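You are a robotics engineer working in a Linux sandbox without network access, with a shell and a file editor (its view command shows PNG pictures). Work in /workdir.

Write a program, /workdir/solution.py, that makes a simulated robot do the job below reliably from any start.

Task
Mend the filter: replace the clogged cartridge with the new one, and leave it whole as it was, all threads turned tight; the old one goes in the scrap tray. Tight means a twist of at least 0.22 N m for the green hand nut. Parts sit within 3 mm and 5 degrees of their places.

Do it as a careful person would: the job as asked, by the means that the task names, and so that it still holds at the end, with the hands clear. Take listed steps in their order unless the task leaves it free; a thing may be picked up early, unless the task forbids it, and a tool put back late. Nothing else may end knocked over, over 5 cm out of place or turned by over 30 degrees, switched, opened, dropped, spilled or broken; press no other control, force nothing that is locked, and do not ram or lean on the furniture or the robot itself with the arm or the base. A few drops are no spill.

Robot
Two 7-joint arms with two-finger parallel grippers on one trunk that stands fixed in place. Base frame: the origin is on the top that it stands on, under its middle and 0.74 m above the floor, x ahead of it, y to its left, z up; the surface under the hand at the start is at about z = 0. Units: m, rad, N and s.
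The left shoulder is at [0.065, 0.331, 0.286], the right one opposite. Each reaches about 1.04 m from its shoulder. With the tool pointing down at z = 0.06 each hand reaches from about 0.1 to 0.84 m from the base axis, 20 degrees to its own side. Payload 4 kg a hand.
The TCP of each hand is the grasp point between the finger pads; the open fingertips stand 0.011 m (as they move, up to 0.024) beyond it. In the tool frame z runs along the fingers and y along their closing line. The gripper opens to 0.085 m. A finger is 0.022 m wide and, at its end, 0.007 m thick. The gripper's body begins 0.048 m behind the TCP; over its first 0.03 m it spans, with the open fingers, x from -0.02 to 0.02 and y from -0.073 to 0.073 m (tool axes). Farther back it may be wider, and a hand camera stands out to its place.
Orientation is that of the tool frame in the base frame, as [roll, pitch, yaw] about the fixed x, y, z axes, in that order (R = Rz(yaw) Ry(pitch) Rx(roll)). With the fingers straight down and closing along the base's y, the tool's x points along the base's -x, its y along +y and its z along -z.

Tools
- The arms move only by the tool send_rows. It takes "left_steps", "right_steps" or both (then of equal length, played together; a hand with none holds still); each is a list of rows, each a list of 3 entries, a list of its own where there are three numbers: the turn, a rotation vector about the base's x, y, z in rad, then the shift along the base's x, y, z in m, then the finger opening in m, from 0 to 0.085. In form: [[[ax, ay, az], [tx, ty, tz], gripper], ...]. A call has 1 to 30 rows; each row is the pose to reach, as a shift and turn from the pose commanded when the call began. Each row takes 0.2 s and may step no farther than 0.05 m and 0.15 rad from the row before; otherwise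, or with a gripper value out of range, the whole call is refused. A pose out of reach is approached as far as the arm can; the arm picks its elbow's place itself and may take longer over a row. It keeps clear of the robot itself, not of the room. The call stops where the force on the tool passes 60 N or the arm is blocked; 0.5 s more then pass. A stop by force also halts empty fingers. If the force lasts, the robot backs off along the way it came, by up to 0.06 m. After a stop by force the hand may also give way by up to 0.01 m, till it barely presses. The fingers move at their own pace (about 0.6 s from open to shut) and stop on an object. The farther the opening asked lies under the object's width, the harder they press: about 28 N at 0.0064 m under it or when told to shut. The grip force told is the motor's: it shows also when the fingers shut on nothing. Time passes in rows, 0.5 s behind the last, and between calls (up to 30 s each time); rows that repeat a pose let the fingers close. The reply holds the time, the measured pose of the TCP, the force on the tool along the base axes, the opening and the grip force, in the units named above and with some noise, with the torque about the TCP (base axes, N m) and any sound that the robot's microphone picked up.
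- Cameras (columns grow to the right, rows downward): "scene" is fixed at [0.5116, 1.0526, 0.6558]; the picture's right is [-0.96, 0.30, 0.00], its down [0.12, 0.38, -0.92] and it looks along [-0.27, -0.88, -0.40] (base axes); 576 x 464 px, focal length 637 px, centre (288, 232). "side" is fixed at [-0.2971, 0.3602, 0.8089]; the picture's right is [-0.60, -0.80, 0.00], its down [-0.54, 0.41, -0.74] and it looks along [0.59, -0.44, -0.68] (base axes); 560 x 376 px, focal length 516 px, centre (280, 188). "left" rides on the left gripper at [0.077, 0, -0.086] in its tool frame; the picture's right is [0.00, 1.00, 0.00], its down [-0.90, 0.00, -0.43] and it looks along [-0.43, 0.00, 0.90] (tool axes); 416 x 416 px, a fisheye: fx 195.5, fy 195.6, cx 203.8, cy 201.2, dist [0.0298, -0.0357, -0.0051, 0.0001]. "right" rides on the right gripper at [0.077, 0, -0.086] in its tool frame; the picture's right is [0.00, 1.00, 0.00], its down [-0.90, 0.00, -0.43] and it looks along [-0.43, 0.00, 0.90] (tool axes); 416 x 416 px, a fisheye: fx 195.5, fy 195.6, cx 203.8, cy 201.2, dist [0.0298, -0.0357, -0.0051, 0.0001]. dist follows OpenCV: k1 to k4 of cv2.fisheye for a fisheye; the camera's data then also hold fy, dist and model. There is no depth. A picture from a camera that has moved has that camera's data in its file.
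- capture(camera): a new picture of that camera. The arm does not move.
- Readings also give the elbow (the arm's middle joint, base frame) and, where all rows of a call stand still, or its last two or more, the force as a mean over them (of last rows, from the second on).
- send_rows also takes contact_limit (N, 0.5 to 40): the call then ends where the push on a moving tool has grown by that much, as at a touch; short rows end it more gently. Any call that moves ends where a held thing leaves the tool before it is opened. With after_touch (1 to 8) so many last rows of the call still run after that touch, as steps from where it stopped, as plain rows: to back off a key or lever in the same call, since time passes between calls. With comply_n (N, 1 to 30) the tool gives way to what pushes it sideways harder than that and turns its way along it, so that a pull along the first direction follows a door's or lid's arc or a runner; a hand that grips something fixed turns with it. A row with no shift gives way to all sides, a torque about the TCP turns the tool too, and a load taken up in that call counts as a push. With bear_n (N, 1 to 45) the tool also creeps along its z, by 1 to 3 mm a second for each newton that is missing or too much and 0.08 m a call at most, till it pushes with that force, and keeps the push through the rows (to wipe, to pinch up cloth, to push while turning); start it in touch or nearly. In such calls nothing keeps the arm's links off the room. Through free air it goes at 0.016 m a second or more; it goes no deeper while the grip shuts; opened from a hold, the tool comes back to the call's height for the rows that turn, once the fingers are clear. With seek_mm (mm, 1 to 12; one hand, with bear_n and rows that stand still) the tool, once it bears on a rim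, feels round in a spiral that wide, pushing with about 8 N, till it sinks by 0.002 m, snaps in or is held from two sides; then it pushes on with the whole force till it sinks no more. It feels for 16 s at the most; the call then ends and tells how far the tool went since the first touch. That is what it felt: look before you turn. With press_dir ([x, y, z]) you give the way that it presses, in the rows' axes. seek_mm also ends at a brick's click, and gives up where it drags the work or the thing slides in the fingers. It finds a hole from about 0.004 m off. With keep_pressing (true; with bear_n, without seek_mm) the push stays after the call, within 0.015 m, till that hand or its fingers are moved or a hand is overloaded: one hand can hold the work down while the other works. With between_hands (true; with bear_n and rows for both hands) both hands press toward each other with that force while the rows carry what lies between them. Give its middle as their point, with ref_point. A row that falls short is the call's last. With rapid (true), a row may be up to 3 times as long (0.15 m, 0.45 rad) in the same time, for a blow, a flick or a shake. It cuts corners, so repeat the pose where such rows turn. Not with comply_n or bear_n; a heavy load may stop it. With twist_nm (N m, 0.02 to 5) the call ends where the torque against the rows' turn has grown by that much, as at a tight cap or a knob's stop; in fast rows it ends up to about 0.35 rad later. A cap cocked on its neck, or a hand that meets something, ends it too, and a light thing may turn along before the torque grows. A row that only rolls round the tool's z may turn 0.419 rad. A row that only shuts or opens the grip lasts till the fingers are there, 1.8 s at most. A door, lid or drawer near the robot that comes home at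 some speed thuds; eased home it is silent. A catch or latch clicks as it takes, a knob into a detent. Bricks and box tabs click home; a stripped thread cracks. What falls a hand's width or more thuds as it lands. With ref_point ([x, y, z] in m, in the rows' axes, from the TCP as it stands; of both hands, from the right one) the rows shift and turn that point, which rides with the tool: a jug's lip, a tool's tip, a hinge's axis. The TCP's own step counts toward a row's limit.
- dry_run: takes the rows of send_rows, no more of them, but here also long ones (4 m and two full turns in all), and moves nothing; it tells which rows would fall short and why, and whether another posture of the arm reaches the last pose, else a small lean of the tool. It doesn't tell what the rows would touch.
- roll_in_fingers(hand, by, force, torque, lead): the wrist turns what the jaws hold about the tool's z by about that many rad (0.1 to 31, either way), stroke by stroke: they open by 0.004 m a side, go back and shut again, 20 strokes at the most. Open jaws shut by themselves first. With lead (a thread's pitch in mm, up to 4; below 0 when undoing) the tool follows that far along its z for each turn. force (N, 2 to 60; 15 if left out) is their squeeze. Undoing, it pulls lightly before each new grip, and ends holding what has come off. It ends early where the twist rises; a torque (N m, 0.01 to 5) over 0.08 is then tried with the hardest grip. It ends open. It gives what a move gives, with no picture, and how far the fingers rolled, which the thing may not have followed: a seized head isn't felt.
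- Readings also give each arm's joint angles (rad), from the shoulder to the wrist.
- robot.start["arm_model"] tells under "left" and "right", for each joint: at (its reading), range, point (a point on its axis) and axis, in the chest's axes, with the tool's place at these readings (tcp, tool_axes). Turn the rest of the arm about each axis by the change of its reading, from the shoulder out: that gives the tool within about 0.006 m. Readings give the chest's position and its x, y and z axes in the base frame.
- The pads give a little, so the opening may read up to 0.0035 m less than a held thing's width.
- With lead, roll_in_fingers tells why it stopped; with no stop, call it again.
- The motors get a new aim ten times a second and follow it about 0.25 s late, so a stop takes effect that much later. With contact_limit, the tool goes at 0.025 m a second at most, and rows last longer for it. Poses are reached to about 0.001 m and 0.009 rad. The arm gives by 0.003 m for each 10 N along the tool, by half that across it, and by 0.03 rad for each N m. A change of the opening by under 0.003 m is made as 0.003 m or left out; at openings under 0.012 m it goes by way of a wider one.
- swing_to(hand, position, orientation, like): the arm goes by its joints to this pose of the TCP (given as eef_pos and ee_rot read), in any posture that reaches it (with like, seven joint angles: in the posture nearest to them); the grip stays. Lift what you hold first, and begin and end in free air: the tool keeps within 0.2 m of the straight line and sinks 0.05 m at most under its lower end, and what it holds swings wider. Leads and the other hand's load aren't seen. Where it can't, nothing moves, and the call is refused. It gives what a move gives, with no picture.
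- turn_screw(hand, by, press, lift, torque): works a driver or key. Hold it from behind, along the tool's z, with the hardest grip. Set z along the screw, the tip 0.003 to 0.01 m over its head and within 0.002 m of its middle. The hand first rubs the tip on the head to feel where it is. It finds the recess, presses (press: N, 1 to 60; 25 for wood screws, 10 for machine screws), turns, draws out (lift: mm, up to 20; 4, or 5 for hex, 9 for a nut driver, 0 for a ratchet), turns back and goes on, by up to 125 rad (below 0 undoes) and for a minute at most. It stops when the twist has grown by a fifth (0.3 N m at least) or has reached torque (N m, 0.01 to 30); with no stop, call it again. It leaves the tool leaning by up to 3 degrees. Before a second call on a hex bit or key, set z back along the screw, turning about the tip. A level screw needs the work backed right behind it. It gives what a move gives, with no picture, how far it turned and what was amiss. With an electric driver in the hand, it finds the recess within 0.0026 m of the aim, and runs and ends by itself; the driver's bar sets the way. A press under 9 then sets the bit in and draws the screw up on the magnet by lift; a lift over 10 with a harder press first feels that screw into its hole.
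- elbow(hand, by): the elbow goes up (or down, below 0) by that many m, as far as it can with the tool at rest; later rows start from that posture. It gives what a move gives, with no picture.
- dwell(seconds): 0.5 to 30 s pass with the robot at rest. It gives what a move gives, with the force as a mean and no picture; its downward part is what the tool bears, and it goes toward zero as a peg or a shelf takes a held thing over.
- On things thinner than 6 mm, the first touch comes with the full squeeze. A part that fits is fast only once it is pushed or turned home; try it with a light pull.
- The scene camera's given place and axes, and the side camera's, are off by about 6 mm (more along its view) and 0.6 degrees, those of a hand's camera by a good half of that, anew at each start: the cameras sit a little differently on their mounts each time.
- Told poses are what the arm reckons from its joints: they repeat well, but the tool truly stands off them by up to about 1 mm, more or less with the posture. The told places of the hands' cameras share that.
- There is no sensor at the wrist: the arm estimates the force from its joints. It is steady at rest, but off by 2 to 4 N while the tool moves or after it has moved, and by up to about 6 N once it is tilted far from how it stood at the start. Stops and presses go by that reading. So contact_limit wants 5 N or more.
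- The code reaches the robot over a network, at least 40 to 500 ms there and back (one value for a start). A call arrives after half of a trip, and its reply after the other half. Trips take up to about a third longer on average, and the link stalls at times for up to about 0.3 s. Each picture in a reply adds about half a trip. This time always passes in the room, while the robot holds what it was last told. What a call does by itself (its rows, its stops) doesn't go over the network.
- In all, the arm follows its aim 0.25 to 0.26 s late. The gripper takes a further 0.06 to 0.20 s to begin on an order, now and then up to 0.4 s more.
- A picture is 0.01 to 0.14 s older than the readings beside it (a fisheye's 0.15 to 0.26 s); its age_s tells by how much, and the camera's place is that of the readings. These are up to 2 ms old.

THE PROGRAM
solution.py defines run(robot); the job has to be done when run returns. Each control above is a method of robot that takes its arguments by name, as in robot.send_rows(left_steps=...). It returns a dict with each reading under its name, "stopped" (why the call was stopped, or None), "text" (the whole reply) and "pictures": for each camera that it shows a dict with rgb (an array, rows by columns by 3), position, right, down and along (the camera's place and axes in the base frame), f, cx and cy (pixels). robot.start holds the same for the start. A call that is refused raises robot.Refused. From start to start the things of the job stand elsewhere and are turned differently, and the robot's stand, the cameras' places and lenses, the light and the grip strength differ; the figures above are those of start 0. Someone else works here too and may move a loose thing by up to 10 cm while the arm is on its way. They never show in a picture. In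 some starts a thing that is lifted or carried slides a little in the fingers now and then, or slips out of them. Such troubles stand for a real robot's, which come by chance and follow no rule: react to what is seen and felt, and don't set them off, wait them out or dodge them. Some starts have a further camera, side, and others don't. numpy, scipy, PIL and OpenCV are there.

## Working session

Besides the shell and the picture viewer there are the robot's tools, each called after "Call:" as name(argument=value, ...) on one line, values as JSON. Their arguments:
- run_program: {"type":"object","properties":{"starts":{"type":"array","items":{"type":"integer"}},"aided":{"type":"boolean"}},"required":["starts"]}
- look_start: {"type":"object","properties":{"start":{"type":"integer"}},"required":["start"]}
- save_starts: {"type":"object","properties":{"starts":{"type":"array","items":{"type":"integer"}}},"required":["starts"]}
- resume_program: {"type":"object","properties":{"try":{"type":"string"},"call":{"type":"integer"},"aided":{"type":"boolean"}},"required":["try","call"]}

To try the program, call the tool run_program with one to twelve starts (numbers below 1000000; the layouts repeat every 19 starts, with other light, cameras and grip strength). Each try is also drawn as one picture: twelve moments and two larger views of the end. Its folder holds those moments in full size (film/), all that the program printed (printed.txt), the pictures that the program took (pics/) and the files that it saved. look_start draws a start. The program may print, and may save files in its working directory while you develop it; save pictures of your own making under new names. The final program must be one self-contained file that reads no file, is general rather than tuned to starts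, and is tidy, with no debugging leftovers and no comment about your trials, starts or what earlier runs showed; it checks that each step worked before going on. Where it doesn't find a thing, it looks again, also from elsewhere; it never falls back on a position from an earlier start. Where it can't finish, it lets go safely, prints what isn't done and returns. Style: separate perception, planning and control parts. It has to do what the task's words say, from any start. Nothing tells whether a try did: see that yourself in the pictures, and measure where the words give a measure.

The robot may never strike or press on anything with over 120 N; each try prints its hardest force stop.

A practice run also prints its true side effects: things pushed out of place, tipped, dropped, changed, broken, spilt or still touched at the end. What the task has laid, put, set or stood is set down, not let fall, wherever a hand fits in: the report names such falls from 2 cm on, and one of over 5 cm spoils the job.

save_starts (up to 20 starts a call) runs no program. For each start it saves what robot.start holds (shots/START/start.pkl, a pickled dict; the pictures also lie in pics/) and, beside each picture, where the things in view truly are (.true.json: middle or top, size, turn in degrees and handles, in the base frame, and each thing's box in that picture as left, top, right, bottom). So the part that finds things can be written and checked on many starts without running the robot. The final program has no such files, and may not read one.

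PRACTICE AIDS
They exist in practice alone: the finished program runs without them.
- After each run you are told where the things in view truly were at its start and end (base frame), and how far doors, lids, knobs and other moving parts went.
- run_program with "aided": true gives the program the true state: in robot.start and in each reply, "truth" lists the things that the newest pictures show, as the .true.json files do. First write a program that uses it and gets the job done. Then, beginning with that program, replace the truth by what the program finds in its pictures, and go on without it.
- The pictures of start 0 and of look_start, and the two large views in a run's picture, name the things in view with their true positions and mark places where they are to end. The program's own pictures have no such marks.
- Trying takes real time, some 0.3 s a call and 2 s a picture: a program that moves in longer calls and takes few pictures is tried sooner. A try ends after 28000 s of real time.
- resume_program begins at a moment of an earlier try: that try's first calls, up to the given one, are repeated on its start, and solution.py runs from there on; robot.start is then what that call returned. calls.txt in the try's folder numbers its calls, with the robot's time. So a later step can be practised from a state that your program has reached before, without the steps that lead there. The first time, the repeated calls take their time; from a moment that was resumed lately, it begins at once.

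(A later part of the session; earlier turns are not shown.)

```bash
cd /workdir && cat src/a_head.py src/b_shapes.py src/c_perception.py
```

```text
"""Mend the filter: open it, scrap the clogged cartridge, fit the new one, close it.

The file has five parts: the shapes of the things, perception, planning, control, and the job.
Lengths are in metres and angles in radians, in the robot's base frame unless said otherwise.
"""
import itertools
import math
from contextlib import suppress
from copy import copy
from dataclasses import dataclass, replace
from functools import cache

import cv2
import numpy as np
from scipy import ndimage
from scipy.linalg import null_space
from scipy.optimize import least_squares
from scipy.spatial.transform import Rotation

UP = np.array([0.0, 0.0, 1.0])


class Trouble(Exception):
    """A step cannot be finished."""


class Unreachable(Trouble):
    """No hand gets to a place; nothing has happened."""


def wrap(angle, period=2 * math.pi):
    return (angle + period / 2) % period - period / 2


def level(angle):
    """The horizontal unit vector with this heading."""
    return np.array([math.cos(angle), math.sin(angle), 0.0])


def heading_of(vector):
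    return math.atan2(vector[1], vector[0])


def at_height(point, z):
    return np.array([point[0], point[1], z])


def apart(a, b):
    """The horizontal distance between two points."""
    return math.hypot(a[0] - b[0], a[1] - b[1])


# ---------------------------------------------------------------------------------------------
# The things of the job
# ---------------------------------------------------------------------------------------------

@dataclass(frozen=True)
class Shape:
    radius: float          # half its outer width
    height: float          # of its body
    width: float           # finger gap when it is held
    grip: float            # TCP over its foot when it is held upright
    seat: float            # height of its foot when it is fitted
    entry: float           # height of the first thing that its foot has to pass on the way there
    pin: float = 0.0       # how far a pin stands out of its top
    length: float = 0.0    # 0 for round things


NUT = Shape(radius=0.0176, height=0.026, width=0.0304, grip=0.026, seat=0.152, entry=0.169)
YOKE = Shape(radius=0.013, height=0.012, width=0.026, grip=0.0255, seat=0.140, entry=0.169,
             length=0.140)
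BELL = Shape(radius=0.0275, height=0.099, width=0.0545, grip=0.085, seat=0.040, entry=0.136,
             pin=0.022)
CARTRIDGE = Shape(radius=0.0205, height=0.096, width=0.040, grip=0.083, seat=0.040, entry=0.085)

LOBE = math.pi / 3         # from one lobe of a nut to the next
CAP_RADIUS = 0.007         # the pale disc on top of a nut
BOSS_RADIUS, BOSS_HEIGHT = 0.011, 0.008         # the metal foot of a nut
BORE_RADIUS = 0.006        # the hole through a cartridge
PIN_RADIUS = 0.005
STUD_SPACING = 0.112
STUD_TOP = 0.169
PLATE_LENGTH, PLATE_WIDTH, PLATE_TOP = 0.15, 0.1, 0.005      # the filter's base plate
NUT_TOP = NUT.seat + NUT.height
THREAD_PITCH = 0.00125
THREAD_LENGTH = 0.008
TRAY_SIDE, TRAY_RIM, TRAY_FLOOR, TRAY_WALL = 0.135, 0.035, 0.004, 0.004

UPRIGHT, LYING, UPSIDE_DOWN = 0.0, math.pi / 2, math.pi


@dataclass(eq=False)
class Part:
    """A loose part and how it rests. The heading is that of the yoke's length, of a nut's lobe, or
    of a lying part's top end; the pitch is the angle of its axis from the vertical. Only the yoke
    has a roll, when it stands more or less on its long edge."""
    name: str
    shape: Shape
    colour: str
    centre: np.ndarray
    heading: float = 0.0
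    pitch: float = UPRIGHT
    roll: float = 0.0
    stud: int = None       # the one that a nut belongs on
    lost: bool = False     # then its centre only tells where to begin looking

    @property
    def axis(self):
        return level(self.heading) * math.sin(self.pitch) + UP * math.cos(self.pitch)

    @property
    def axes(self):
        return Rotation.from_euler("ZYX", [self.heading, self.pitch, self.roll]).as_matrix()

    @property
    def line(self):
        """The direction in which it is long."""
        return self.axes[:, 0] if self.shape.length else self.axis

    @property
    def looks_round(self):
        return not self.shape.length and self.pitch in (UPRIGHT, UPSIDE_DOWN)

    @property
    def upright(self):
        return self.pitch == UPRIGHT and not self.roll

    @property
    def width(self):
        return self.shape.height if self.roll else self.shape.width

    @property
    def half_height(self):
        shape = self.shape
        return abs(self.axes[2].round(9)) @ [shape.length or shape.width, shape.width, shape.height] / 2

    @property
    def foot(self):
        return self.centre[2] - self.half_height

    @property
    def top(self):
        pin = self.shape.pin if self.pitch == UPRIGHT else 0.0
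        return self.centre[2] + self.half_height + pin

    def resting(self, place, heading=None, pitch=UPRIGHT):
        """This part with its foot at the given place."""
        part = replace(self, heading=self.heading if heading is None else heading, pitch=pitch, lost=False)
        part.centre = np.asarray(place, float) + UP * part.half_height
        return part

    def flipped(self):
        """This part with its ends swapped."""
        return replace(self, heading=self.heading + math.pi, pitch=math.pi - self.pitch)

    def straightened(self):
        """This part with its pitch from 0 to pi, and its angles rounded where they are near a rest."""
        pitch, roll = wrap(self.pitch), wrap(self.roll, math.pi)
        quarter = round(abs(pitch) / LYING) * LYING
        near = abs(abs(pitch) - quarter) < (0.3 if self.shape is NUT else 0.1)
        return replace(self, heading=self.heading + math.pi * (pitch < 0), pitch=quarter if near else abs(pitch),
                       roll=0.0 if abs(roll) < 0.5 else roll * math.copysign(1, pitch))

    def become(self, other):
        self.centre, self.lost = other.centre, False
        self.heading, self.pitch, self.roll = other.heading, other.pitch, other.roll

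    def lose(self, near):
        self.centre, self.roll, self.lost = at_height(near, self.centre[2]), 0.0, True

    def spheres(self):
        """Rows of x, y, z and radius that roughly fill it."""
        shape = self.shape
        half = shape.length / 2 - shape.radius if shape.length else max(0.0, shape.height / 2 - 0.6 * shape.radius)
        steps = np.linspace(-half, half, 1 + 2 * math.ceil(half / 0.015))
        body = np.c_[self.centre + steps[:, None] * self.line, np.full(len(steps), shape.radius)]
        tip = self.centre + (shape.height / 2 + shape.pin - PIN_RADIUS) * self.axis
        return np.r_[body, [[*tip, PIN_RADIUS]]] if shape.pin else body


@dataclass
class Tray:
    centre: np.ndarray
    heading: float

    def holds(self, point, margin=0.0):
        offset = at_height(point - self.centre, 0.0)
        sides = [abs(offset @ level(self.heading + turn)) for turn in (0, math.pi / 2)]
        return max(sides) < TRAY_SIDE / 2 - margin

    def rim(self):
        """Points along the middle of its walls."""
        corners = [self.centre + (TRAY_SIDE - TRAY_WALL) / math.sqrt(2) * level(self.heading + turn * math.pi / 4)
                   for turn in (1, 3, 5, 7, 1)]
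        return np.vstack([np.linspace(a, b, 14, endpoint=False) for a, b in zip(corners, corners[1:])])


# ---------------------------------------------------------------------------------------------
# Perception
# ---------------------------------------------------------------------------------------------

class View:
    """A picture of a hand camera, as channels that are high on things of one colour."""

    def __init__(self, picture, mount):
        self.picture = picture
        self.set_mount(mount)
        rgb = picture["rgb"].astype(np.float32)
        plain = rgb[(rgb.mean(2) > 40) & (rgb.mean(2) < 220)]
        if len(plain):
            rgb /= np.median(plain / plain.mean(1, keepdims=True), axis=0)
        red, green, blue = rgb.transpose(2, 0, 1)
        grey = rgb.mean(2)
        self.channels = {
            "light": np.log(grey + 20),
            "pale": np.log(red + 60),
            "green": np.minimum(green - red, 2 * (green - blue)) / (grey + 30),
            "blue": np.minimum(blue - red, 4 * (blue - green) + 20) / (grey + 30),
            "red": (red - np.maximum(green, blue)) / (grey + 30),
            "brown": np.minimum(red - blue, 2 * (green - blue)) / (grey + 30),
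        }

    def set_mount(self, mount):
        """Correct the camera's told place by a shift and a turn, both in its own axes."""
        axes = np.stack([self.picture[key] for key in ("right", "down", "along")], axis=1)
        self.eye = np.asarray(self.picture["position"], float) + axes @ mount[:3]
        self.axes = axes @ Rotation.from_rotvec(mount[3:]).as_matrix()

    def project(self, points):
        lens = self.picture
        x, y, z = np.moveaxis((points - self.eye) @ self.axes, -1, 0)
        off = np.hypot(x, y) + 1e-9
        angle = np.arctan2(off, z)
        bent = angle * np.polyval([*lens["dist"][::-1], 1.0], angle ** 2)
        scale = np.where(angle < 1.03, bent, 9.0) / off
        return np.stack([lens["cx"] + lens["f"] * scale * x, lens["cy"] + lens["fy"] * scale * y], -1)

    def sample(self, channel, points):
        """The channel where these points show; NaN outside the picture."""
        u, v = np.moveaxis(self.project(points), -1, 0)
        return ndimage.map_coordinates(self.channels[channel], [v, u], order=1, cval=np.nan)

    def clear_of_fingers(self, points):
        _, down, along = np.moveaxis((points - self.eye) @ self.axes, -1, 0)
        return down < 0.12 * along

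    def pixel_at(self, point):
        return np.linalg.norm(point - self.eye) / self.picture["f"]


@dataclass
class Outline:
    """A level contour across which a channel falls, along the normals. With a depth, it is the
    top of a prism whose sides have the same colour."""
    points: np.ndarray
    normals: np.ndarray
    channel: str
    depth: float = 0.0

    def turned(self, angle):
        turn = Rotation.from_rotvec(UP * angle).as_matrix()
        return replace(self, points=self.points @ turn.T, normals=self.normals @ turn.T)

    def __add__(self, other):
        return replace(self, points=np.r_[self.points, other.points],
                       normals=np.r_[self.normals, other.normals])


def circle(radius, channel, count=36, hole=False, depth=0.0):
    normals = np.array([level(a) for a in np.linspace(0, 2 * math.pi, count, endpoint=False)])
    return Outline(radius * normals, -normals if hole else normals, channel, depth)


def rectangle(length, width, channel, depth=0.0):
    points, normals = [], []
    for turn, (ahead, across, count) in enumerate([(length, width, 6), (width, length, 10)] * 2):
        normal, side = level(turn * math.pi / 2), level((turn + 1) * math.pi / 2)
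        for step in np.linspace(-1, 1, count) * (across / 2 - 0.006):
            points.append(normal * ahead / 2 + side * step)
            normals.append(normal)
    return Outline(np.array(points), np.array(normals), channel, depth)


def grid_about(centre, count, cell):
    steps = np.arange(-count, count + 1) * cell
    x, y = np.meshgrid(steps, steps, indexing="ij")
    return np.stack([x, y, 0 * x], -1) + centre


def match(views, outline, centre, half, band, headings=(0.0,), least=0.45):
    """Where, within half of the centre and at its height, the views show the outline to within
    the band: a list of (share of the outline that shows, place, heading), best first."""
    cell = band / 2.5
    count = math.ceil(half / cell)
    pad = math.ceil((np.linalg.norm(outline.points, axis=1).max() + band) / cell) + 1
    size = 2 * count + 1
    shares = np.zeros((len(views), len(headings), size, size), np.float32)
    for view, share in zip(views, shares):
        plans = np.array([view.sample(outline.channel, grid_about(centre - UP * drop, count + pad, cell))
                          for drop in {0.0, outline.depth}])

        def shifted(offset):
            i, j = np.round(offset[:2] / cell).astype(int) + pad
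            return plans[:, i:i + size, j:j + size]

        for heading, total in zip(headings, share):
            turned = outline.turned(heading)
            for point, normal in zip(turned.points, turned.normals):
                fall = np.nan_to_num(shifted(point - band * normal) - shifted(point + band * normal))
                total += np.clip(fall.max(0) / 0.2, -1, 1) / len(turned.points)
    shares = np.sort(shares, axis=0)[-2:].mean(0)
    shares = ndimage.gaussian_filter(shares, (0, 1, 1), mode="nearest")
    best, grid = shares.max(0), grid_about(centre, count, cell)
    tops = (best == ndimage.maximum_filter(best, 2 * round(0.015 / cell) + 1)) & (best > least)
    found = [(float(best[i, j]), grid[i, j], headings[shares[:, i, j].argmax()])
             for i, j in np.argwhere(tops)]
    return sorted(found, key=lambda entry: -entry[0])


def find_edges(view, channel, points, normals, span):
    """How far along each normal, within the span, the channel falls most steeply, in pixels; and
    how sharp that edge is, from 0 to 1."""
    pixel = view.pixel_at(points.mean(0))
    offsets = np.linspace(-span, span, 41)
    profiles = view.sample(channel, points[:, None] + offsets[:, None] * normals[:, None])
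    falls = np.nan_to_num(-ndimage.gaussian_filter1d(profiles, 14 * pixel / span, axis=1, order=1, mode="nearest"))
    steepest = falls.max(1)
    weights = np.clip(falls - 0.6 * steepest[:, None], 0, None) + 1e-12
    return weights @ offsets / weights.sum(1) / pixel, np.clip(steepest * 500 * pixel / span, 0, 1)


def solve_edges(system, edges, sharpness, slack):
    """Least squares that disregards edges which are off by much more than the slack.
    Gives the solution, and which edges bear it out."""
    trust = sharpness
    for _ in range(8):
        change = np.linalg.lstsq(system * trust[:, None], edges * trust, rcond=1e-9)[0]
        misfit = (edges - system @ change) / slack
        trust = sharpness / np.hypot(1, misfit)
    return change, (abs(misfit) < 1.75) & (sharpness > 0.5)


def fit_outline(view, outline, centre, heading, reach):
    """Slide the outline onto the picture's edges, to a fraction of a pixel.
    Gives its place and heading, or None where the edges don't bear it out."""
    centre, pixel, swell = centre.copy(), view.pixel_at(centre), 0.0
    for span in (reach, 0.6 * reach, 0.6 * reach):
        turned = outline.turned(heading)
        facing = np.sum(turned.normals * (view.eye - centre - turned.points), axis=1) > 0
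        points = centre + turned.points + swell * turned.normals - np.outer(facing, UP * outline.depth)
        system = np.c_[turned.normals[:, :2], np.cross(turned.points, turned.normals)[:, 2], np.ones(len(points))]
        edges, sharpness = find_edges(view, outline.channel, points, turned.normals, span)
        change, agreeing = solve_edges(system / pixel, edges, sharpness, 0.4)
        centre[:2] += change[:2]
        heading, swell = heading + change[2], swell + change[3]
< truncated lines 356-357 >
...0.8 * pixel else None


def drum(radius, low, high):
    ring = circle(radius, None, 24).points
    return np.r_[ring + low * UP, ring + high * UP]


def solids(part):
    """The convex solids that make up a part's look from above: their corners, their channel, and
    how many points of their edge to look at."""
    shape, half = part.shape, part.shape.height / 2
    if shape is YOKE:
        box = np.array(list(itertools.product((-1, 1), repeat=3))) * [shape.length / 2, shape.radius, half]
        found = [(box, part.colour, 48)]
    elif shape is NUT:
        metal = drum(CAP_RADIUS, half, half) if part.pitch < 0.9 else drum(BOSS_RADIUS, -half, BOSS_HEIGHT - half)
        found = [(drum(0.017, BOSS_HEIGHT - half, half), part.colour, 24), (metal, "pale", 20)]
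    else:
        found = [(drum(shape.radius, -half, half), part.colour, 44)]
        found += [(drum(PIN_RADIUS, half, half + shape.pin), part.colour, 12)] * bool(shape.pin)
    return [(part.centre + corners @ part.axes.T, channel, count) for corners, channel, count in found]


def silhouette(view, corners, count):
    """Evenly spaced points of a convex solid that lie on its edge in the view, and their normals."""
    rays = corners - view.eye
    sight = rays.mean(0)
    plane = null_space(sight[None])
    flat = rays @ plane / (rays @ sight)[:, None]
    hull = cv2.convexHull(flat.astype(np.float32), returnPoints=False)[:, 0]
    hull = np.r_[hull, hull[0]]
    sides = np.diff(flat[hull], axis=0)
    ends = np.r_[0, np.cumsum(np.linalg.norm(sides, axis=1))]
    index, share = np.divmod(np.interp((np.arange(count) + 0.5) / count * ends[-1], ends, range(len(ends))), 1)
    index = index.astype(int)
    points = corners[hull[index]] + share[:, None] * (corners[hull[index + 1]] - corners[hull[index]])
    normals = sides[index] @ [[0, -1], [1, 0]] @ plane.T
    return points, normals / np.linalg.norm(normals, axis=1, keepdims=True)


def fit_pose(views, part, propped=False):
    """Move a part till its silhouettes lie on the edges in the views; it keeps its height and tilt
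    unless it may be propped on something. Gives the share of the silhouettes that then shows, and
    the part. The bell mirrors its surroundings and has faint edges, so its smooth wall counts too."""
    free = np.array([True, True, propped, True, propped, propped and part.shape is YOKE, True])
    stiffness = np.diag(np.where(free, [1, 1, 30, 1, 4, 3, 3], 1e7))
    for span in (0.012, 0.009, 0.007, 0.005, 0.004, 0.004):
        system, edges, contrasts = [], [], []
        hinges = np.array([UP, level(part.heading + math.pi / 2), part.axes[:, 0]])
        for view, (corners, channel, count) in itertools.product(views, solids(part)):
            points, normals = silhouette(view, corners, count)
            pixel = view.pixel_at(part.centre)
            system.append(np.c_[normals, np.cross(points - part.centre, normals) @ hinges.T,
                                np.full(count, pixel)] / pixel)
            edges.append(find_edges(view, channel, points, normals, span))
            contrasts.append(view.sample(channel, points - 2 * pixel * normals)
                             - view.sample(channel, points + 2 * pixel * normals))
        change, agreeing = solve_edges(np.vstack([*system, stiffness]),
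                                       *np.hstack([*edges, [np.zeros(len(free)), np.ones(len(free))]]), 0.6)
        change *= free
        part = replace(part, centre=part.centre + change[:3], heading=part.heading + change[3],
                       pitch=part.pitch + change[4], roll=part.roll + change[5])
    showing = agreeing[:-len(free)] * np.clip(np.nan_to_num(np.concatenate(contrasts)) / 0.2, 0, 1)
    if part.shape is BELL:
        showing = showing * (0.6 + np.mean([smoothness(view, part) for view in views]))
    return showing.mean(), part


def smoothness(view, part):
    """The share of a round part's near side on which the light varies smoothly along its axis."""
    across = np.cross(part.axis, view.eye - part.centre)
    across *= part.shape.radius / np.linalg.norm(across)
    angles = np.linspace(-1, 1, 9)[:, None]
    arc = part.centre + np.sin(angles) * across + np.cos(angles) * np.cross(across, part.axis)
    light = view.sample("light", arc + np.linspace(-0.4, 0.4, 11)[:, None, None] * part.shape.height * part.axis)
    return np.mean(abs(np.diff(light, 2, axis=0)) < 0.06)


def top_outline(part):
    """The outline by which the top of an upright part is measured."""
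    shape = part.shape
    if shape is NUT:
        return circle(CAP_RADIUS, "pale")
    if shape is YOKE:
        return rectangle(shape.length, 2 * shape.radius, "blue", depth=shape.height)
    if shape is BELL:
        return circle(shape.radius, "light", 48)
    return circle(BORE_RADIUS, "light", hole=True)


def colour_agrees(view, part):
    """Tell the two cartridges apart, and an upright nut from any other pale spot."""
    ring = part.centre + circle(0.0115, part.colour).points @ part.axes.T
    if part.shape is NUT and part.pitch == UPRIGHT:
        return np.mean(view.sample("green", ring + UP * part.half_height) > 0.03) > 0.6
    if part.shape is CARTRIDGE:
        body = ring + np.linspace(-0.02, 0.04, 5)[:, None, None] * part.axis
        return (np.median(view.sample("brown", body)) > 0.11) == (part.colour == "brown")
    return True


def lobe_heading(view, nut):
    """The direction of one of a nut's six lobes."""
    ring = circle(NUT.radius, "green", 72)
    green = np.nan_to_num(view.sample("green", nut.centre + 0.01 * UP + ring.points))
    return np.angle(green @ (ring.normals[:, 0] + 1j * ring.normals[:, 1]) ** 6) / 6


def measure(view, part, half=0.015):
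    """The part as this view shows it, close to how it is thought to rest, or None."""
    if not part.upright:
        share, seen = fit_pose([view], part)
        log("      pose %.2f" % share)  # dbg
        half_hidden = share > 0.3 and apart(seen.centre, part.centre) < 0.004
        return seen if share > 0.5 else part if half_hidden else None
    outline = top_outline(part)
    headings = [part.heading + turn for turn in ((-0.2, -0.1, 0, 0.1, 0.2) if part.shape.length else (0,))]
    top = part.centre + UP * part.half_height
    for share, place, heading in match([view], outline, top, half, 0.0035, headings)[:2]:
        log("      match", part.name, round(share, 2), (place * 1000).round(1))  # dbg
        fitted = fit_outline(view, outline, place, heading, 0.004)
        if fitted:
            seen = part.resting(at_height(fitted[0], part.foot), fitted[1])
            if part.shape is NUT:
                seen.heading = lobe_heading(view, seen)
            if colour_agrees(view, seen):
                return seen
    return None


def find_studs(view):
    """The tops of two nuts that stand on a blue yoke, or None."""
    knob = circle(NUT.radius, "green", 24)
    knobs = [place for _, place, _ in match([view], knob, at_height(view.eye, NUT_TOP - 0.008), 0.3, 0.007)]
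    for first, second in itertools.combinations(knobs, 2):
        line = at_height(first, NUT.seat) + np.linspace(0.25, 0.75, 15)[:, None] * (second - first)
        if abs(apart(first, second) - STUD_SPACING) < 0.015 and np.mean(view.sample("blue", line) > 0.15) > 0.3:
            return np.array(sorted([at_height(first, NUT_TOP), at_height(second, NUT_TOP)], key=lambda p: p[1]))
    return None


def calibrate(views, studs):
    """From views of both nuts, find how the camera sits on the hand and where the studs are.
    Gives (mount, studs), or None where the views don't agree."""
    sightings = []
    for view, (index, stud) in itertools.product(views, enumerate(studs)):
        nut = measure(view, Part("nut", NUT, "green", stud - UP * NUT.height / 2), 0.016)
        if nut:
            sightings.append((view, index, view.project(at_height(nut.centre, NUT_TOP))))
    if len(sightings) < 8:
        return None

    def places(values):
        return np.c_[values[6:].reshape(2, 2), [NUT_TOP, NUT_TOP]]

    def misfits(values):
        for view in views:
            view.set_mount(values[:6])
        tops = places(values)
        pixels = np.concatenate([view.project(tops[index]) - pixel for view, index, pixel in sightings])
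        return np.r_[pixels / 0.4, values[:3] / 0.006, values[3:6] / 0.01,
                     (apart(*tops) - STUD_SPACING) / 0.0003]

    best = least_squares(misfits, np.r_[np.zeros(6), studs[:, :2].ravel()], x_scale=0.001, loss="soft_l1").x
    return (best[:6], places(best)) if np.median(abs(misfits(best))) < 1.0 else None


def find_tray(views, near, half):
    outline = rectangle(TRAY_SIDE, TRAY_SIDE, "red", depth=TRAY_RIM)
    found = match(views, outline, at_height(near, TRAY_RIM), half, 0.012, np.radians(range(0, 90, 6)), 0.5)
    return Tray(at_height(found[0][1], 0.0), found[0][2]) if found else None


class TableMap:
    """The bench seen from above, in cells.
    foreign: how far each cell lies inside a large bright thing, or inside what no view shows.
    room: how far each cell lies inside the bare table that reaches in between the arms, abreast of the filter."""

    CELL = 0.005

    def __init__(self, views, centre):
        self.grid = grid_about(at_height(centre, 0.0), 130, self.CELL)
        distance = np.linalg.norm(self.grid - at_height(centre, 0.0), axis=-1)
        plans = np.array([np.where(view.clear_of_fingers(self.grid), view.sample("light", self.grid), np.nan)
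                          for view in views])
        plans -= np.nanpercentile(plans[:, distance < 0.25], 25, axis=1)[:, None, None]
        shown = ~np.isnan(plans)
        bright = [self.large_hulls((plan > 0.85) & (distance > 0.11)) for plan in plans] & shown
        hidden = bright.sum(0) >= 0.55 * shown.sum(0)
        self.foreign = self.depth(hidden & (self.depth(self.depth(hidden) < 0.06) < 0.1))

        ahead, aside = (self.slope(plans, order) for order in ((1, 0), (0, 1)))
        crosswise = (ahead > 0.02) & (ahead > 3 * aside)
        brinks = ndimage.uniform_filter1d(crosswise.astype(float), round(0.5 / self.CELL), axis=1) > 0.4
        steep = (np.hypot(ahead, aside) > 0.04) | brinks
        edges, _ = ndimage.label(steep | hidden, np.ones((3, 3)))
        room = self.depth((edges == 0) | (np.bincount(edges.ravel())[edges] < 20))
        patches, _ = ndimage.label(room > 0.02)
        abreast = (abs(self.grid[..., 0] - centre[0]) < 0.13) & (abs(self.grid[..., 1]) < 0.33)
        near = np.isin(patches, patches[abreast & (patches > 0)])
        self.room = np.where(self.depth(~near) < 0.02, room, 0.0)

    def is_inside(self, point):
        """Whether the point is ahead of the robot, and the bare table is seen to reach farther."""
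        ways = [level(turn) for turn in (0.0, math.pi / 2, -math.pi / 2)]
        return point[0] > -0.05 and all(self.extent(way) > point @ way for way in ways)

    def extent(self, direction):
        """How far the bare table is seen to reach in this direction, ahead of the arms' columns."""
        return np.max(self.grid[(self.room > 0) & (self.grid[..., 0] > 0.15)] @ direction, initial=-1.0)

    @staticmethod
    def slope(plans, order):
        slopes = [abs(ndimage.gaussian_filter(plan, 1.0, order, truncate=2)) for plan in plans]
        return np.ma.median(np.ma.masked_invalid(slopes), axis=0).filled(1.0)

    def depth(self, mask):
        return ndimage.distance_transform_edt(mask) * self.CELL

    def large_hulls(self, mask):
        hulls = np.zeros(mask.shape, np.uint8)
        for blob in cv2.findContours(mask.astype(np.uint8), cv2.RETR_EXTERNAL, cv2.CHAIN_APPROX_SIMPLE)[0]:
            if cv2.contourArea(blob) * self.CELL ** 2 > 0.004:
                cv2.fillConvexPoly(hulls, cv2.convexHull(blob), 1)
        return hulls > 0

    def rule_out(self, place, radius):
        self.room = np.clip(np.linalg.norm(self.grid - at_height(place, 0.0), axis=-1) - radius, 0.0, self.room)

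    def room_at(self, points):
        cells = np.round((points[..., :2] - self.grid[0, 0, :2]) / self.CELL).astype(int)
        return self.room[tuple(np.moveaxis(np.clip(cells, 0, len(self.room) - 1), -1, 0))]


def guesses(views, part, pitch, near, half):
    """Where the views suggest that the part rests with this pitch, with its foot as high as the
    point that it is near: a list of (share of its outline that shows, part), best first."""
    shape, headings, band = part.shape, np.radians(range(0, 180, 6)), 0.005
    if shape is YOKE:
        outline, height, band = top_outline(part), shape.height, 0.007
    elif pitch == UPRIGHT:
        outline, height, headings = circle(shape.radius, part.colour, 54), shape.height, (0.0,)
        if shape is CARTRIDGE:
            outline += top_outline(part)
    elif shape is NUT:
        outline, height = rectangle(shape.height - BOSS_HEIGHT, 2 * shape.radius, part.colour), shape.radius
    else:
        outline, height, band = rectangle(shape.height, 2 * shape.radius, part.colour), shape.radius, 0.007
    return [(share, part.resting(at_height(place, near[2]), heading, pitch))
            for share, place, heading in match(views, outline, near + height * UP, half, band, headings, 0.55)]


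def recognise(views, guess):
    """How the part rests about the guessed place, as two close views show it, or None."""
    shape, foot = guess.shape, at_height(guess.centre, guess.foot)
    if guess.looks_round and shape is not NUT:
        first, second = (measure(view, guess) for view in views)
        return first if first and second and apart(first.centre, second.centre) < 0.005 else None
    if shape is NUT:
        rests = [guess.resting(foot, 0.0, pitch) for pitch in (UPRIGHT, UPSIDE_DOWN)]
        rests += [guess.resting(foot, turn * math.pi / 4, LYING) for turn in range(8)]
    else:
        turns = (0.0, math.pi) if shape.pin else (0.0,)
        rolls = (0.0, 1.1, -1.1, math.pi / 2) if shape is YOKE else (0.0,)
        rests = [replace(guess, roll=roll).resting(foot + shift * guess.line, guess.heading + turn, guess.pitch)
                 for shift, turn, roll in itertools.product((0.0, 0.012, -0.012), turns, rolls)]
    fits = [fit_pose(views, rest) for rest in rests]
    if max(share for share, _ in fits) < 0.85:
        props = [(0.005, 0.0), (0.03, 0.0)] + [(0.02, 0.45), (0.02, -0.45)] * (shape is not NUT)
        for rest, (lift, tilt) in itertools.product(rests, props):
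            start = replace(rest, centre=rest.centre + lift * UP, pitch=rest.pitch + tilt)
            share, part = fit_pose(views, start, True)
            if guess.foot - 0.01 < part.foot < guess.foot + 0.05:
                fits.append((share - 0.1, part.straightened()))
    share, part = max(fits, key=lambda fit: fit[0] - 0.05 * bool(fit[1].roll))
    log("      recognise %.2f" % share, part_text(part))  # dbg
    if part.upright:
        part = measure(views[0], part) or part
    return part if share > 0.55 and colour_agrees(views[0], part) else None
```

```bash
cd /workdir && cat src/d_planning.py
```

```text
# ---------------------------------------------------------------------------------------------
# Planning
# ---------------------------------------------------------------------------------------------

SIDES = {"left": 1, "right": -1}
WIDEST = 0.085             # finger opening
CAMERA_OFFSET = 0.077      # of a hand's camera from the tool's axis
CAMERA_BEHIND = 0.086      # the TCP
WRIST_BEHIND = 0.31        # of the wrist from the TCP
UPPER_ARM, FOREARM = 0.4208, 0.3143
ROLL_RANGE = 2.6           # of the yaw, to either side of the neutral one
STEEPEST = 1.0             # lean of the hand
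CARRY_HEIGHTS = (0.135, 0.16, 0.18, 0.2, 0.25, 0.3)      # of the lowest point of hand and load
AMPLE = 0.03               # clearance beyond which more is no better
OWN_REACH, OWN_WIDTH = 0.47, 0.425      # ahead and to each side: the room that the robot takes up anyway


def shoulder(side):
    return np.array([0.06, 0.33 * SIDES[side], 0.286])


def neutral_yaw(side, point):
    """The yaw at which the last joint is in the middle of its range."""
    return heading_of(point - shoulder(side)) + math.pi


@dataclass(frozen=True)
class Pose:
    """A pose of the TCP. The fingers close at right angles to the yaw, the back of the hand
    leans toward the yaw, and the camera stands on the other side. The yaw is not wrapped."""
    position: np.ndarray
    yaw: float
    lean: float = 0.0

    @classmethod
    def of(cls, side, position, yaw, lean=0.0):
        neutral = neutral_yaw(side, position)
        return cls(position, neutral + wrap(yaw - neutral), lean)

    @property
    def axes(self):
        (cos, sin, _), (ahead, up, _) = level(self.yaw), level(self.lean)
        return np.array([[-cos * ahead, -sin, -cos * up], [-sin * ahead, cos, -sin * up], [up, 0.0, -ahead]])

    def shifted(self, offset):
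        return replace(self, position=self.position + offset)

    def at(self, z):
        return replace(self, position=at_height(self.position, z))

    def place(self, spheres):
        """Spheres that are given in the tool's axes, in the base frame."""
        return np.c_[self.position + spheres[:, :3] @ self.axes.T, spheres[:, 3]]


def path(poses, step, turn):
    """Poses from the first (left out) through the others, at most a step and a turn apart."""
    filled = []
    for a, b in zip(poses, poses[1:]):
        count = math.ceil(max(np.linalg.norm(b.position - a.position) / step,
                              math.hypot(b.yaw - a.yaw, b.lean - a.lean) / turn, 1))
        filled += [Pose(a.position + t * (b.position - a.position), a.yaw + t * (b.yaw - a.yaw),
                        a.lean + t * (b.lean - a.lean)) for t in np.arange(1, count + 1) / count]
    return filled


def within_reach(side, pose):
    span = np.linalg.norm(pose.position - WRIST_BEHIND * pose.axes[:, 2] - shoulder(side))
    return 0.24 < span < 0.69 and abs(pose.yaw - neutral_yaw(side, pose.position)) < ROLL_RANGE


def elbow_out(side, pose):
    """How far to its side the elbow stands, with its bulk and with room for it to wander."""
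    wrist = pose.position - WRIST_BEHIND * pose.axes[:, 2] - shoulder(side)
    span, plane = np.linalg.norm(wrist), level(heading_of(wrist))
    bend = math.acos(min(1.0, (UPPER_ARM ** 2 + span ** 2 - FOREARM ** 2) / (2 * UPPER_ARM * span)))
    elbow = shoulder(side) + plane * UPPER_ARM * math.sin(math.acos(wrist[2] / span) - bend)
    return SIDES[side] * elbow[1] + 0.045 + 0.08 * plane[0] ** 2


def finger_reach(opening):
    """How far the fingertips stand beyond the TCP."""
    return 0.024 - 0.013 * (opening / WIDEST) ** 2.5


@cache
def hand_spheres(opening):
    """Rows of x, y, z and radius, in the tool's axes, that roughly fill the hand."""
    spheres = [(0, 0, -0.068, 0.02), (0, 0, -0.11, 0.042), (0, 0, -0.15, 0.042), (-0.03, 0, -0.095, 0.03),
               (0.055, 0, -0.1, 0.028), (0.08, 0, -0.1, 0.028)]
    spheres += [(0, 0, -behind, 0.048) for behind in (0.19, 0.23, 0.27, WRIST_BEHIND)]
    for sign in (1, -1):
        finger = sign * (opening / 2 + 0.004)
        spheres += [(x, finger, finger_reach(opening) - behind, 0.006)
                    for x in (-0.005, 0.005) for behind in (0.006, 0.018)]
        spheres += [(0, finger + sign * 0.008, -behind, 0.02) for behind in (0.035, 0.055, 0.075)]
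        spheres += [(0, finger, -0.012, 0.013), (0.06, sign * 0.025, -0.145, 0.028)]
    return np.array(spheres)


def lowest(spheres):
    return np.min(spheres[:, 2] - spheres[:, 3])


def opening_for(part):
    return part.shape.width + 0.02


def hover_over(part, grasp):
    """The pose from which a part is measured before it is taken."""
    camera = grasp.axes[2] @ [CAMERA_OFFSET, 0.0, -CAMERA_BEHIND]
    return grasp.at(max(part.top + 0.13 - camera, grasp.position[2] + 0.06))


@dataclass
class Hold:
    """How a part sits in the hand, and how it is to be put down: as near to upright as a lean of
    the hand can bring it."""
    part: Part
    offset: np.ndarray     # of its centre, in the tool's axes
    spheres: np.ndarray    # in the tool's axes
    twist: float           # its heading less the hand's yaw
    lean: float            # of the hand when it is put down
    pitch: float           # of the part when it is put down

    @classmethod
    def of(cls, part, grasp):
        spheres = part.spheres()
        spheres[:, :3] = (spheres[:, :3] - grasp.position) @ grasp.axes
        offset = (part.centre - grasp.position) @ grasp.axes
        sense = math.copysign(1, grasp.lean) if part.looks_round else math.cos(part.heading - grasp.yaw)
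        for pitch in (UPRIGHT, LYING) if abs(sense) > 0.95 else ():
            lean = grasp.lean - np.sign(sense) * (part.pitch - pitch)
            hold = cls(part, offset, spheres, math.pi * (sense < 0), lean, pitch)
            put, _ = hold.putting("left", np.zeros(3), 0.0)
            if abs(lean) <= STEEPEST and lowest(put.place(hand_spheres(opening_for(part)))) > 0.001:
                return hold
        return cls(part, offset, spheres, part.heading - grasp.yaw, grasp.lean, part.pitch)

    def putting(self, side, place, yaw):
        """The hand's pose that sets the part's foot on the place, and the part as it then rests."""
        rest = self.part.resting(place, yaw + self.twist, self.pitch)
        position = rest.centre - Pose(place, yaw, self.lean).axes @ self.offset
        return Pose.of(side, position, yaw, self.lean), rest


def grasp_of(side, part, yaw, lean=0.0, along=0.0):
    """The pose in which the fingers close on the part, so far along it from its middle, with their
    tips clear of what it rests on."""
    point = part.centre + along * part.line
    if part.upright:
        point = at_height(point, part.foot + part.shape.grip)
    grasp = Pose.of(side, point, yaw, lean)
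    floor = point[2] - replace(part, pitch=UPRIGHT).half_height if part.shape is YOKE and part.pitch else part.foot
    tips = point[2] - finger_reach(part.width) * math.cos(lean) - 0.011 * abs(math.sin(lean))
    return grasp.shifted(-grasp.axes[:, 2] * max(0.0, floor + 0.002 - tips) / math.cos(lean))


def palm_is_clear(part, grasp):
    palm, spheres = grasp.place(hand_spheres(WIDEST)[:6]), part.spheres()
    gaps = np.linalg.norm(palm[:, None, :3] - spheres[:, :3], axis=2) - palm[:, None, 3] - spheres[:, 3]
    return gaps.min() > 0.004


@dataclass
class Option:
    cost: float
    side: str
    pose: Pose
    rest: Part = None      # the part as it rests while the hand is in this pose
    opening: float = None  # of the fingers on the way there, if they are empty
    push: np.ndarray = None      # the way that shut fingers go from there


class Bench:
    """What stands where, and the poses and ways that keep clear of it. Obstacles are upright
    cylinders: rows of x, y, radius and top. Where the table ends, there may be a wall."""

    def __init__(self, studs, table, tray):
        self.studs, self.table, self.tray = studs, table, tray
        both = np.mean(list(studs.values()), axis=0)
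        self.centre, self.heading = at_height(both.mean(0), 0.0), heading_of(both[1] - both[0])
        self.parts = []
        self.failures = []     # poses in which a grasp has failed
        self.width = {side: max(OWN_WIDTH, table.extent([0, sign, 0])) for side, sign in SIDES.items()}
        self.fixed = np.r_[self.robot_stand(), self.filter_base(), self.foreign_things(), self.walls()]

    @staticmethod
    def robot_stand():
        columns = [(*shoulder(side)[:2], 0.05, 0.45) for side in SIDES]
        bracket = [(x, y, 0.015, 0.11) for x in np.arange(0.062, -0.11, -0.015) for y in (-0.014, 0.014)]
        mast = [(x, 0, 0.02, 0.2 - 5 * x) for x in np.arange(-0.1, 0.01, 0.02)]
        return np.array([(0, 0, 0.049, 0.06), *columns, *bracket, *mast])

    def filter_base(self):
        rows = [(0, 0, 0.037, 0.05), (0, 0, BORE_RADIUS, 0.075)]
        for sign in (1, -1):
            rows += [(sign * STUD_SPACING / 2, 0, 0.006, STUD_TOP),
                     (0, sign * 0.045, 0.012, 0.04), (0, sign * 0.062, 0.012, 0.042)]
            rows += [(along, sign * 0.033, 0.018, PLATE_TOP) for along in np.linspace(-0.058, 0.058, 7)]
        axes = np.array([level(self.heading), level(self.heading + math.pi / 2)])
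        rows = np.array(rows)
        return np.c_[(self.centre + rows[:, :2] @ axes)[:, :2], rows[:, 2:]]

    def foreign_things(self):
        places, depths = self.table.grid[::4, ::4], self.table.foreign[::4, ::4]
        shell = (depths > 0) & (depths < 0.14)
        tops = np.where(depths > 0.04, 0.28, 2 * depths + 0.01)
        return np.c_[places[shell][:, :2], np.full(shell.sum(), 0.012), tops[shell]]

    def walls(self):
        """As cylinders that are wide enough to be nearly flat."""
        radius, ahead = 5.0, max(OWN_REACH, self.table.extent([1, 0, 0]))
        return np.array([(ahead + radius, 0.0, radius, 2.0),
                         *[(0.25, sign * (self.width[side] + radius), radius, 2.0) for side, sign in SIDES.items()]])

    def obstacles(self, without=None):
        rows = [(x, y, 0.004, TRAY_RIM) for x, y, _ in self.tray.rim()]
        for part in self.parts:
            if part is not without and not part.lost:
                rows += [(x, y, radius, part.foot + 2 * part.half_height) for x, y, _, radius in part.spheres()]
                rows.append((*part.centre[:2], PIN_RADIUS, part.top))
        return np.r_[self.fixed, rows]

    @staticmethod
    def clearance(spheres, obstacles):
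        near = obstacles[np.all(abs(obstacles[:, :2] - spheres[:, :2].mean(0)) - obstacles[:, 2:3]
                                < np.ptp(spheres[:, :2], axis=0) + 0.12, axis=1)]
        aside = np.linalg.norm(spheres[:, None, :2] - near[:, :2], axis=2) - near[:, 2]
        above = spheres[:, None, 2] - near[:, 3]
        gaps = np.hypot(np.maximum(aside, 0), np.maximum(above, 0)) - spheres[:, None, 3]
        return gaps.min(initial=1.0)

    def effort(self, side, pose, opening, obstacles):
        """How awkward a pose is; infinite where it is out of reach or touches something."""
        if not within_reach(side, pose) or elbow_out(side, pose) > self.width[side]:
            return math.inf
        hand = pose.place(hand_spheres(opening))
        gap = self.clearance(hand, obstacles)
        if gap < 0.001 or lowest(hand) < 0.0005:
            return math.inf
        return (0.05 * abs(pose.yaw - neutral_yaw(side, pose.position)) + max(0.0, 1 - gap / AMPLE)
                + 0.3 * max(0.0, 1 - self.clearance(hand[:6], obstacles) / (2 * AMPLE)))

    def seat(self, part, side):
        """The part as it is when fitted, as this arm's readings place it."""
        studs = self.studs[side]
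        place = studs.mean(0) if part.stud is None else studs[part.stud]
        return part.resting(at_height(place, part.shape.seat), heading_of(studs[1] - studs[0]))

    def on_filter(self, part):
        seat = self.seat(part, "left")
        return (not part.lost and part.upright and apart(part.centre, seat.centre) < 0.008
                and part.foot > seat.foot - 0.005)

    def stands_free(self, part):
        """Whether the part stands on the table or in the tray, and touches nothing."""
        return (part.upright and abs(part.foot - self.ground(part.centre)) < 0.001
                and self.clearance(part.spheres(), self.obstacles(part)) > 0)

    def ground(self, point):
        """The height of what a thing at this point rests on."""
        along, across = (abs((point - self.centre) @ level(self.heading + turn)) for turn in (0, math.pi / 2))
        if along < PLATE_LENGTH / 2 and across < PLATE_WIDTH / 2:
            return PLATE_TOP
        return TRAY_FLOOR if self.tray.holds(point) else 0.0

    def in_sight(self, part, eye):
        """Whether nothing that is known stands between the eye and the part."""
        ray = np.linspace(at_height(part.centre, part.top), eye, 40)
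        return self.on_filter(part) or self.clearance(np.c_[ray, np.full(len(ray), 0.002)], self.obstacles()) > 0

    def yaws(self, count=24):
        return self.heading + np.linspace(0, 2 * math.pi, count, endpoint=False)

    def grasps(self, part, preferred):
        """The ways to take the part. Where it is cramped, the fingers open less, go less deep, and
        stand a little off its middle."""
        shape, fitted = part.shape, self.on_filter(part)
        yaws = [part.heading + half + skew for half in (0, math.pi) for skew in ((0,) if fitted else (0, 0.25, -0.25))]
        if part.looks_round or shape is NUT:
            yaws = part.heading + np.linspace(0, 2 * math.pi, 24, endpoint=False)
        leans = (0.0,) if fitted else (0.0, 0.3, -0.3, 0.45, -0.45, 0.6, -0.6, 0.8, -0.8, STEEPEST)
        end = (shape.length or shape.height) / 2 - 0.012
        alongs = (0.0,) if fitted or part.looks_round else (0.004,) if shape is NUT else (0.0, 0.025, -0.025, end, -end)
        rests = [part, part.flipped()] if shape is CARTRIDGE and not part.looks_round else [part]
        eases = [(0.0, 0.0), (0.005, 0.0)] + [(0.005, 0.007), (0.005, -0.007)] * (len(alongs) == 1 and not fitted)
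        obstacles, options = self.obstacles(part), []
        for rest, yaw, lean, along, side in itertools.product(rests, yaws, leans, alongs, SIDES):
            full = grasp_of(side, rest, yaw, lean, along)
            for snug, off in eases if within_reach(side, full) else ():
                pose, opening = full.shifted(snug * UP + off * level(yaw)), opening_for(part) - 2 * snug
                cost = self.effort(side, pose, opening, obstacles)
                if cost < math.inf and palm_is_clear(rest, pose):
                    cost += self.drawback(rest, pose, along) + 0.8 * (side != preferred) + 4 * bool(snug) + bool(off)
                    options.append(Option(cost, side, pose, replace(rest), opening))
                    break
        return options

    def drawback(self, part, grasp, along):
        """The cost of a grasp after which the part has to be taken again, of one that is askew to
        its sides, and of one like those that have failed."""
        if part.roll:
            cost = 3 + abs(grasp.lean)
        elif part.pitch == UPRIGHT:
            cost = (1 + 4 * abs(grasp.lean) if grasp.lean else 0) + 3 * bool(along)
        else:
            cost = 2 * Hold.of(part, grasp).pitch + 0.3 * abs(abs(grasp.lean) - 0.8)
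        if part.shape is NUT or not part.looks_round:
            cost += 1.5 * abs(wrap(grasp.yaw - part.heading, LOBE if part.looks_round else math.pi))
        return cost + 2 * (abs(along) > 0.03) + 2 * self.failed_like(grasp)

    def failed_like(self, pose):
        return sum(np.linalg.norm(failed.position - pose.position) < 0.02
                   and np.linalg.norm(failed.axes - pose.axes) < 0.6 for failed in self.failures)

    def pushes(self, part, preferred):
        """The ways to tip the yoke off its edge, and, as a last resort, to push a part out into the open."""
        obstacles, spheres, options = self.obstacles(part), part.spheres(), []
        if part.foot > 0.035:
            return []
        tips = at_height(part.centre, min(part.centre[2] + 0.004, part.foot + 0.02))
        for turn, length in itertools.product(range(4), (0.03, 0.06)):
            ahead = level(part.heading + turn * math.pi / 2)
            gaps = [self.clearance(spheres + [*(share * length * ahead), 0.0], obstacles) for share in (0, 0.5, 1)]
            tipping = part.roll and turn % 2
            if (gaps[1] < min(gaps[0], 0.0) - 0.003 or gaps[2] < min(gaps[0] + 0.005, 0.005 if tipping else AMPLE)
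                    or not self.table.is_inside(part.centre + (length + 0.05) * ahead)):
                continue
            behind = np.max(spheres[:, 3] - (spheres[:, :3] - part.centre) @ ahead) + 0.018
            for side, yaw, lean in itertools.product(SIDES, part.heading + np.arange(4) * math.pi / 2, (0, 0.4, -0.4)):
                pose = Pose.of(side, tips - behind * ahead, yaw, lean)
                pose, push = pose.shifted(-finger_reach(0.0) * pose.axes[:, 2]), (length + 0.008) * ahead
                cost = (self.effort(side, pose, 0.0, self.obstacles())
                        + self.effort(side, pose.shifted(push), 0.0, obstacles)) / 2
                cost += 7 * (not tipping) + abs(lean) + length - min(gaps[2] / AMPLE, 1.0) + 0.8 * (side != preferred)
                options.append(Option(cost + 2 * self.failed_like(pose), side, pose, replace(part), 0.0, push))
        return options

    def ways_to_get(self, part, preferred):
        options = self.grasps(part, preferred) + self.pushes(part, preferred)
        return [option for option in options if option.cost < math.inf]

    def blocker(self, part):
        """The nearest loose part on the table that keeps the hands from this one, or None."""
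        loose = [other for other in self.parts if other is not part and not other.lost
                 and other.foot < 0.01 and not self.tray.holds(other.centre)]
        for other in sorted(loose, key=lambda other: apart(other.centre, part.centre)):
            cleared = copy(self)
            cleared.parts = [kept for kept in self.parts if kept is not other]
            if cleared.ways_to_get(part, None) and self.grasps(other, None):
                return other
        return None

    def puts(self, hold, side, place, yaws):
        """The ways to set the held part on a place."""
        obstacles, options = self.obstacles(hold.part), []
        for yaw in yaws:
            pose, rest = hold.putting(side, place, yaw)
            options.append(Option(self.effort(side, pose, opening_for(hold.part), obstacles), side, pose, rest))
        return options

    def spots(self, hold, side):
        """The ways to put the held part aside: on bare table, near the filter, away from the other
        things, and where the same hand can take it again straight from above."""
        part, obstacles = hold.part, self.obstacles(hold.part)

        def free_round(spheres):
            return min(self.clearance(spheres, obstacles), np.min(self.table.room_at(spheres) - spheres[:, 3]))

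        def cramp(free):
            return 1.5 * max(0.0, 1 - free / max(2 * AMPLE, part.shape.height))

        ranked = []
        for place in self.table.grid[self.table.room > 0.03][::11]:
            stretch, way = apart(place, shoulder(side)), apart(place, self.centre)
            if 0.25 < stretch < 0.64 and place[0] > shoulder(side)[0] and not self.tray.holds(place):
                crowding = sum(max(0.0, 1 - apart(place, other.centre) / (0.07 + max(part.shape.height, other.top)))
                               for other in self.parts if other is not part and other.foot < 0.01)
                squeeze = max(0.29 - stretch, 0.22 - min(apart(place, shoulder(other)) for other in SIDES))
                cost = 2 * way + crowding + 10 * max(0.0, way - 0.33, squeeze, stretch - 0.55)
                ranked.append((cost + cramp(free_round(np.array([[*place, 0.03]]))), cost, place))
        options = []
        for _, cost, place in sorted(ranked, key=lambda entry: entry[0]):
            if len(options) > 400:
                break
            for option in self.puts(hold, side, place, self.yaws(8)):
                free = free_round(option.rest.spheres())
                if free > 0.008 and option.cost < math.inf:
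                    option.cost += cost + cramp(free) + min(3.0, self.righting(side, option.rest, obstacles))
                    options.append(option)
        return options

    def righting(self, side, part, obstacles):
        """How awkward it is to take a part that lies, so as to stand it up."""
        if part.pitch != LYING:
            return 0.0
        along = max(0.004, part.shape.height / 2 - 0.025)
        grasps = [grasp_of(side, part, part.heading + turn, lean, along) for turn, lean in ((0, 0.8), (math.pi, -0.6))]
        return min(self.effort(side, grasp, opening_for(part), obstacles) for grasp in grasps)

    def lookouts(self, side, point, height):
        """The ways to have the camera over a point, with the TCP at this height."""
        obstacles = self.obstacles()
        poses = [Pose.of(side, at_height(point + offset * level(yaw), height), yaw)
                 for yaw in self.yaws(12) for offset in (CAMERA_OFFSET, 0.0, 2 * CAMERA_OFFSET)]
        return [Option(self.effort(side, pose, WIDEST, obstacles)
                       + 12 * abs(apart(pose.position, point) - CAMERA_OFFSET), side, pose, opening=WIDEST)
                for pose in poses]

    def route(self, start, goal, opening, hold=None):
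        """Up, across and down to the goal: the lowest of a few such ways that has ample clearance."""
        body = hand_spheres(opening) if hold is None else np.r_[hand_spheres(opening), hold.spheres]
        obstacles = self.obstacles(hold and hold.part)
        hang = max(pose.position[2] - lowest(pose.place(body)) for pose in path([start, start, goal], 1.0, 0.2))
        routes = []
        for height, detour in itertools.product(CARRY_HEIGHTS if hold else CARRY_HEIGHTS[3:], (0.0, 0.08)):
            z = height + hang
            first, last = (pose.at(max(z, pose.position[2])) for pose in (start, goal))
            middle = Pose((first.position + last.position) / 2 + detour * level(0.0),
                          (first.yaw + last.yaw) / 2, (first.lean + last.lean) / 2)
            across = [first, middle, last] if detour else [first, last]
            gap = min(self.clearance(pose.place(body), obstacles) for pose in path(across, 0.03, 0.3))
            routes.append((min(gap, 0.02), [*across, goal]))
            if gap >= 0.02:
                break
        return max(routes, key=lambda route: route[0])[1]
```

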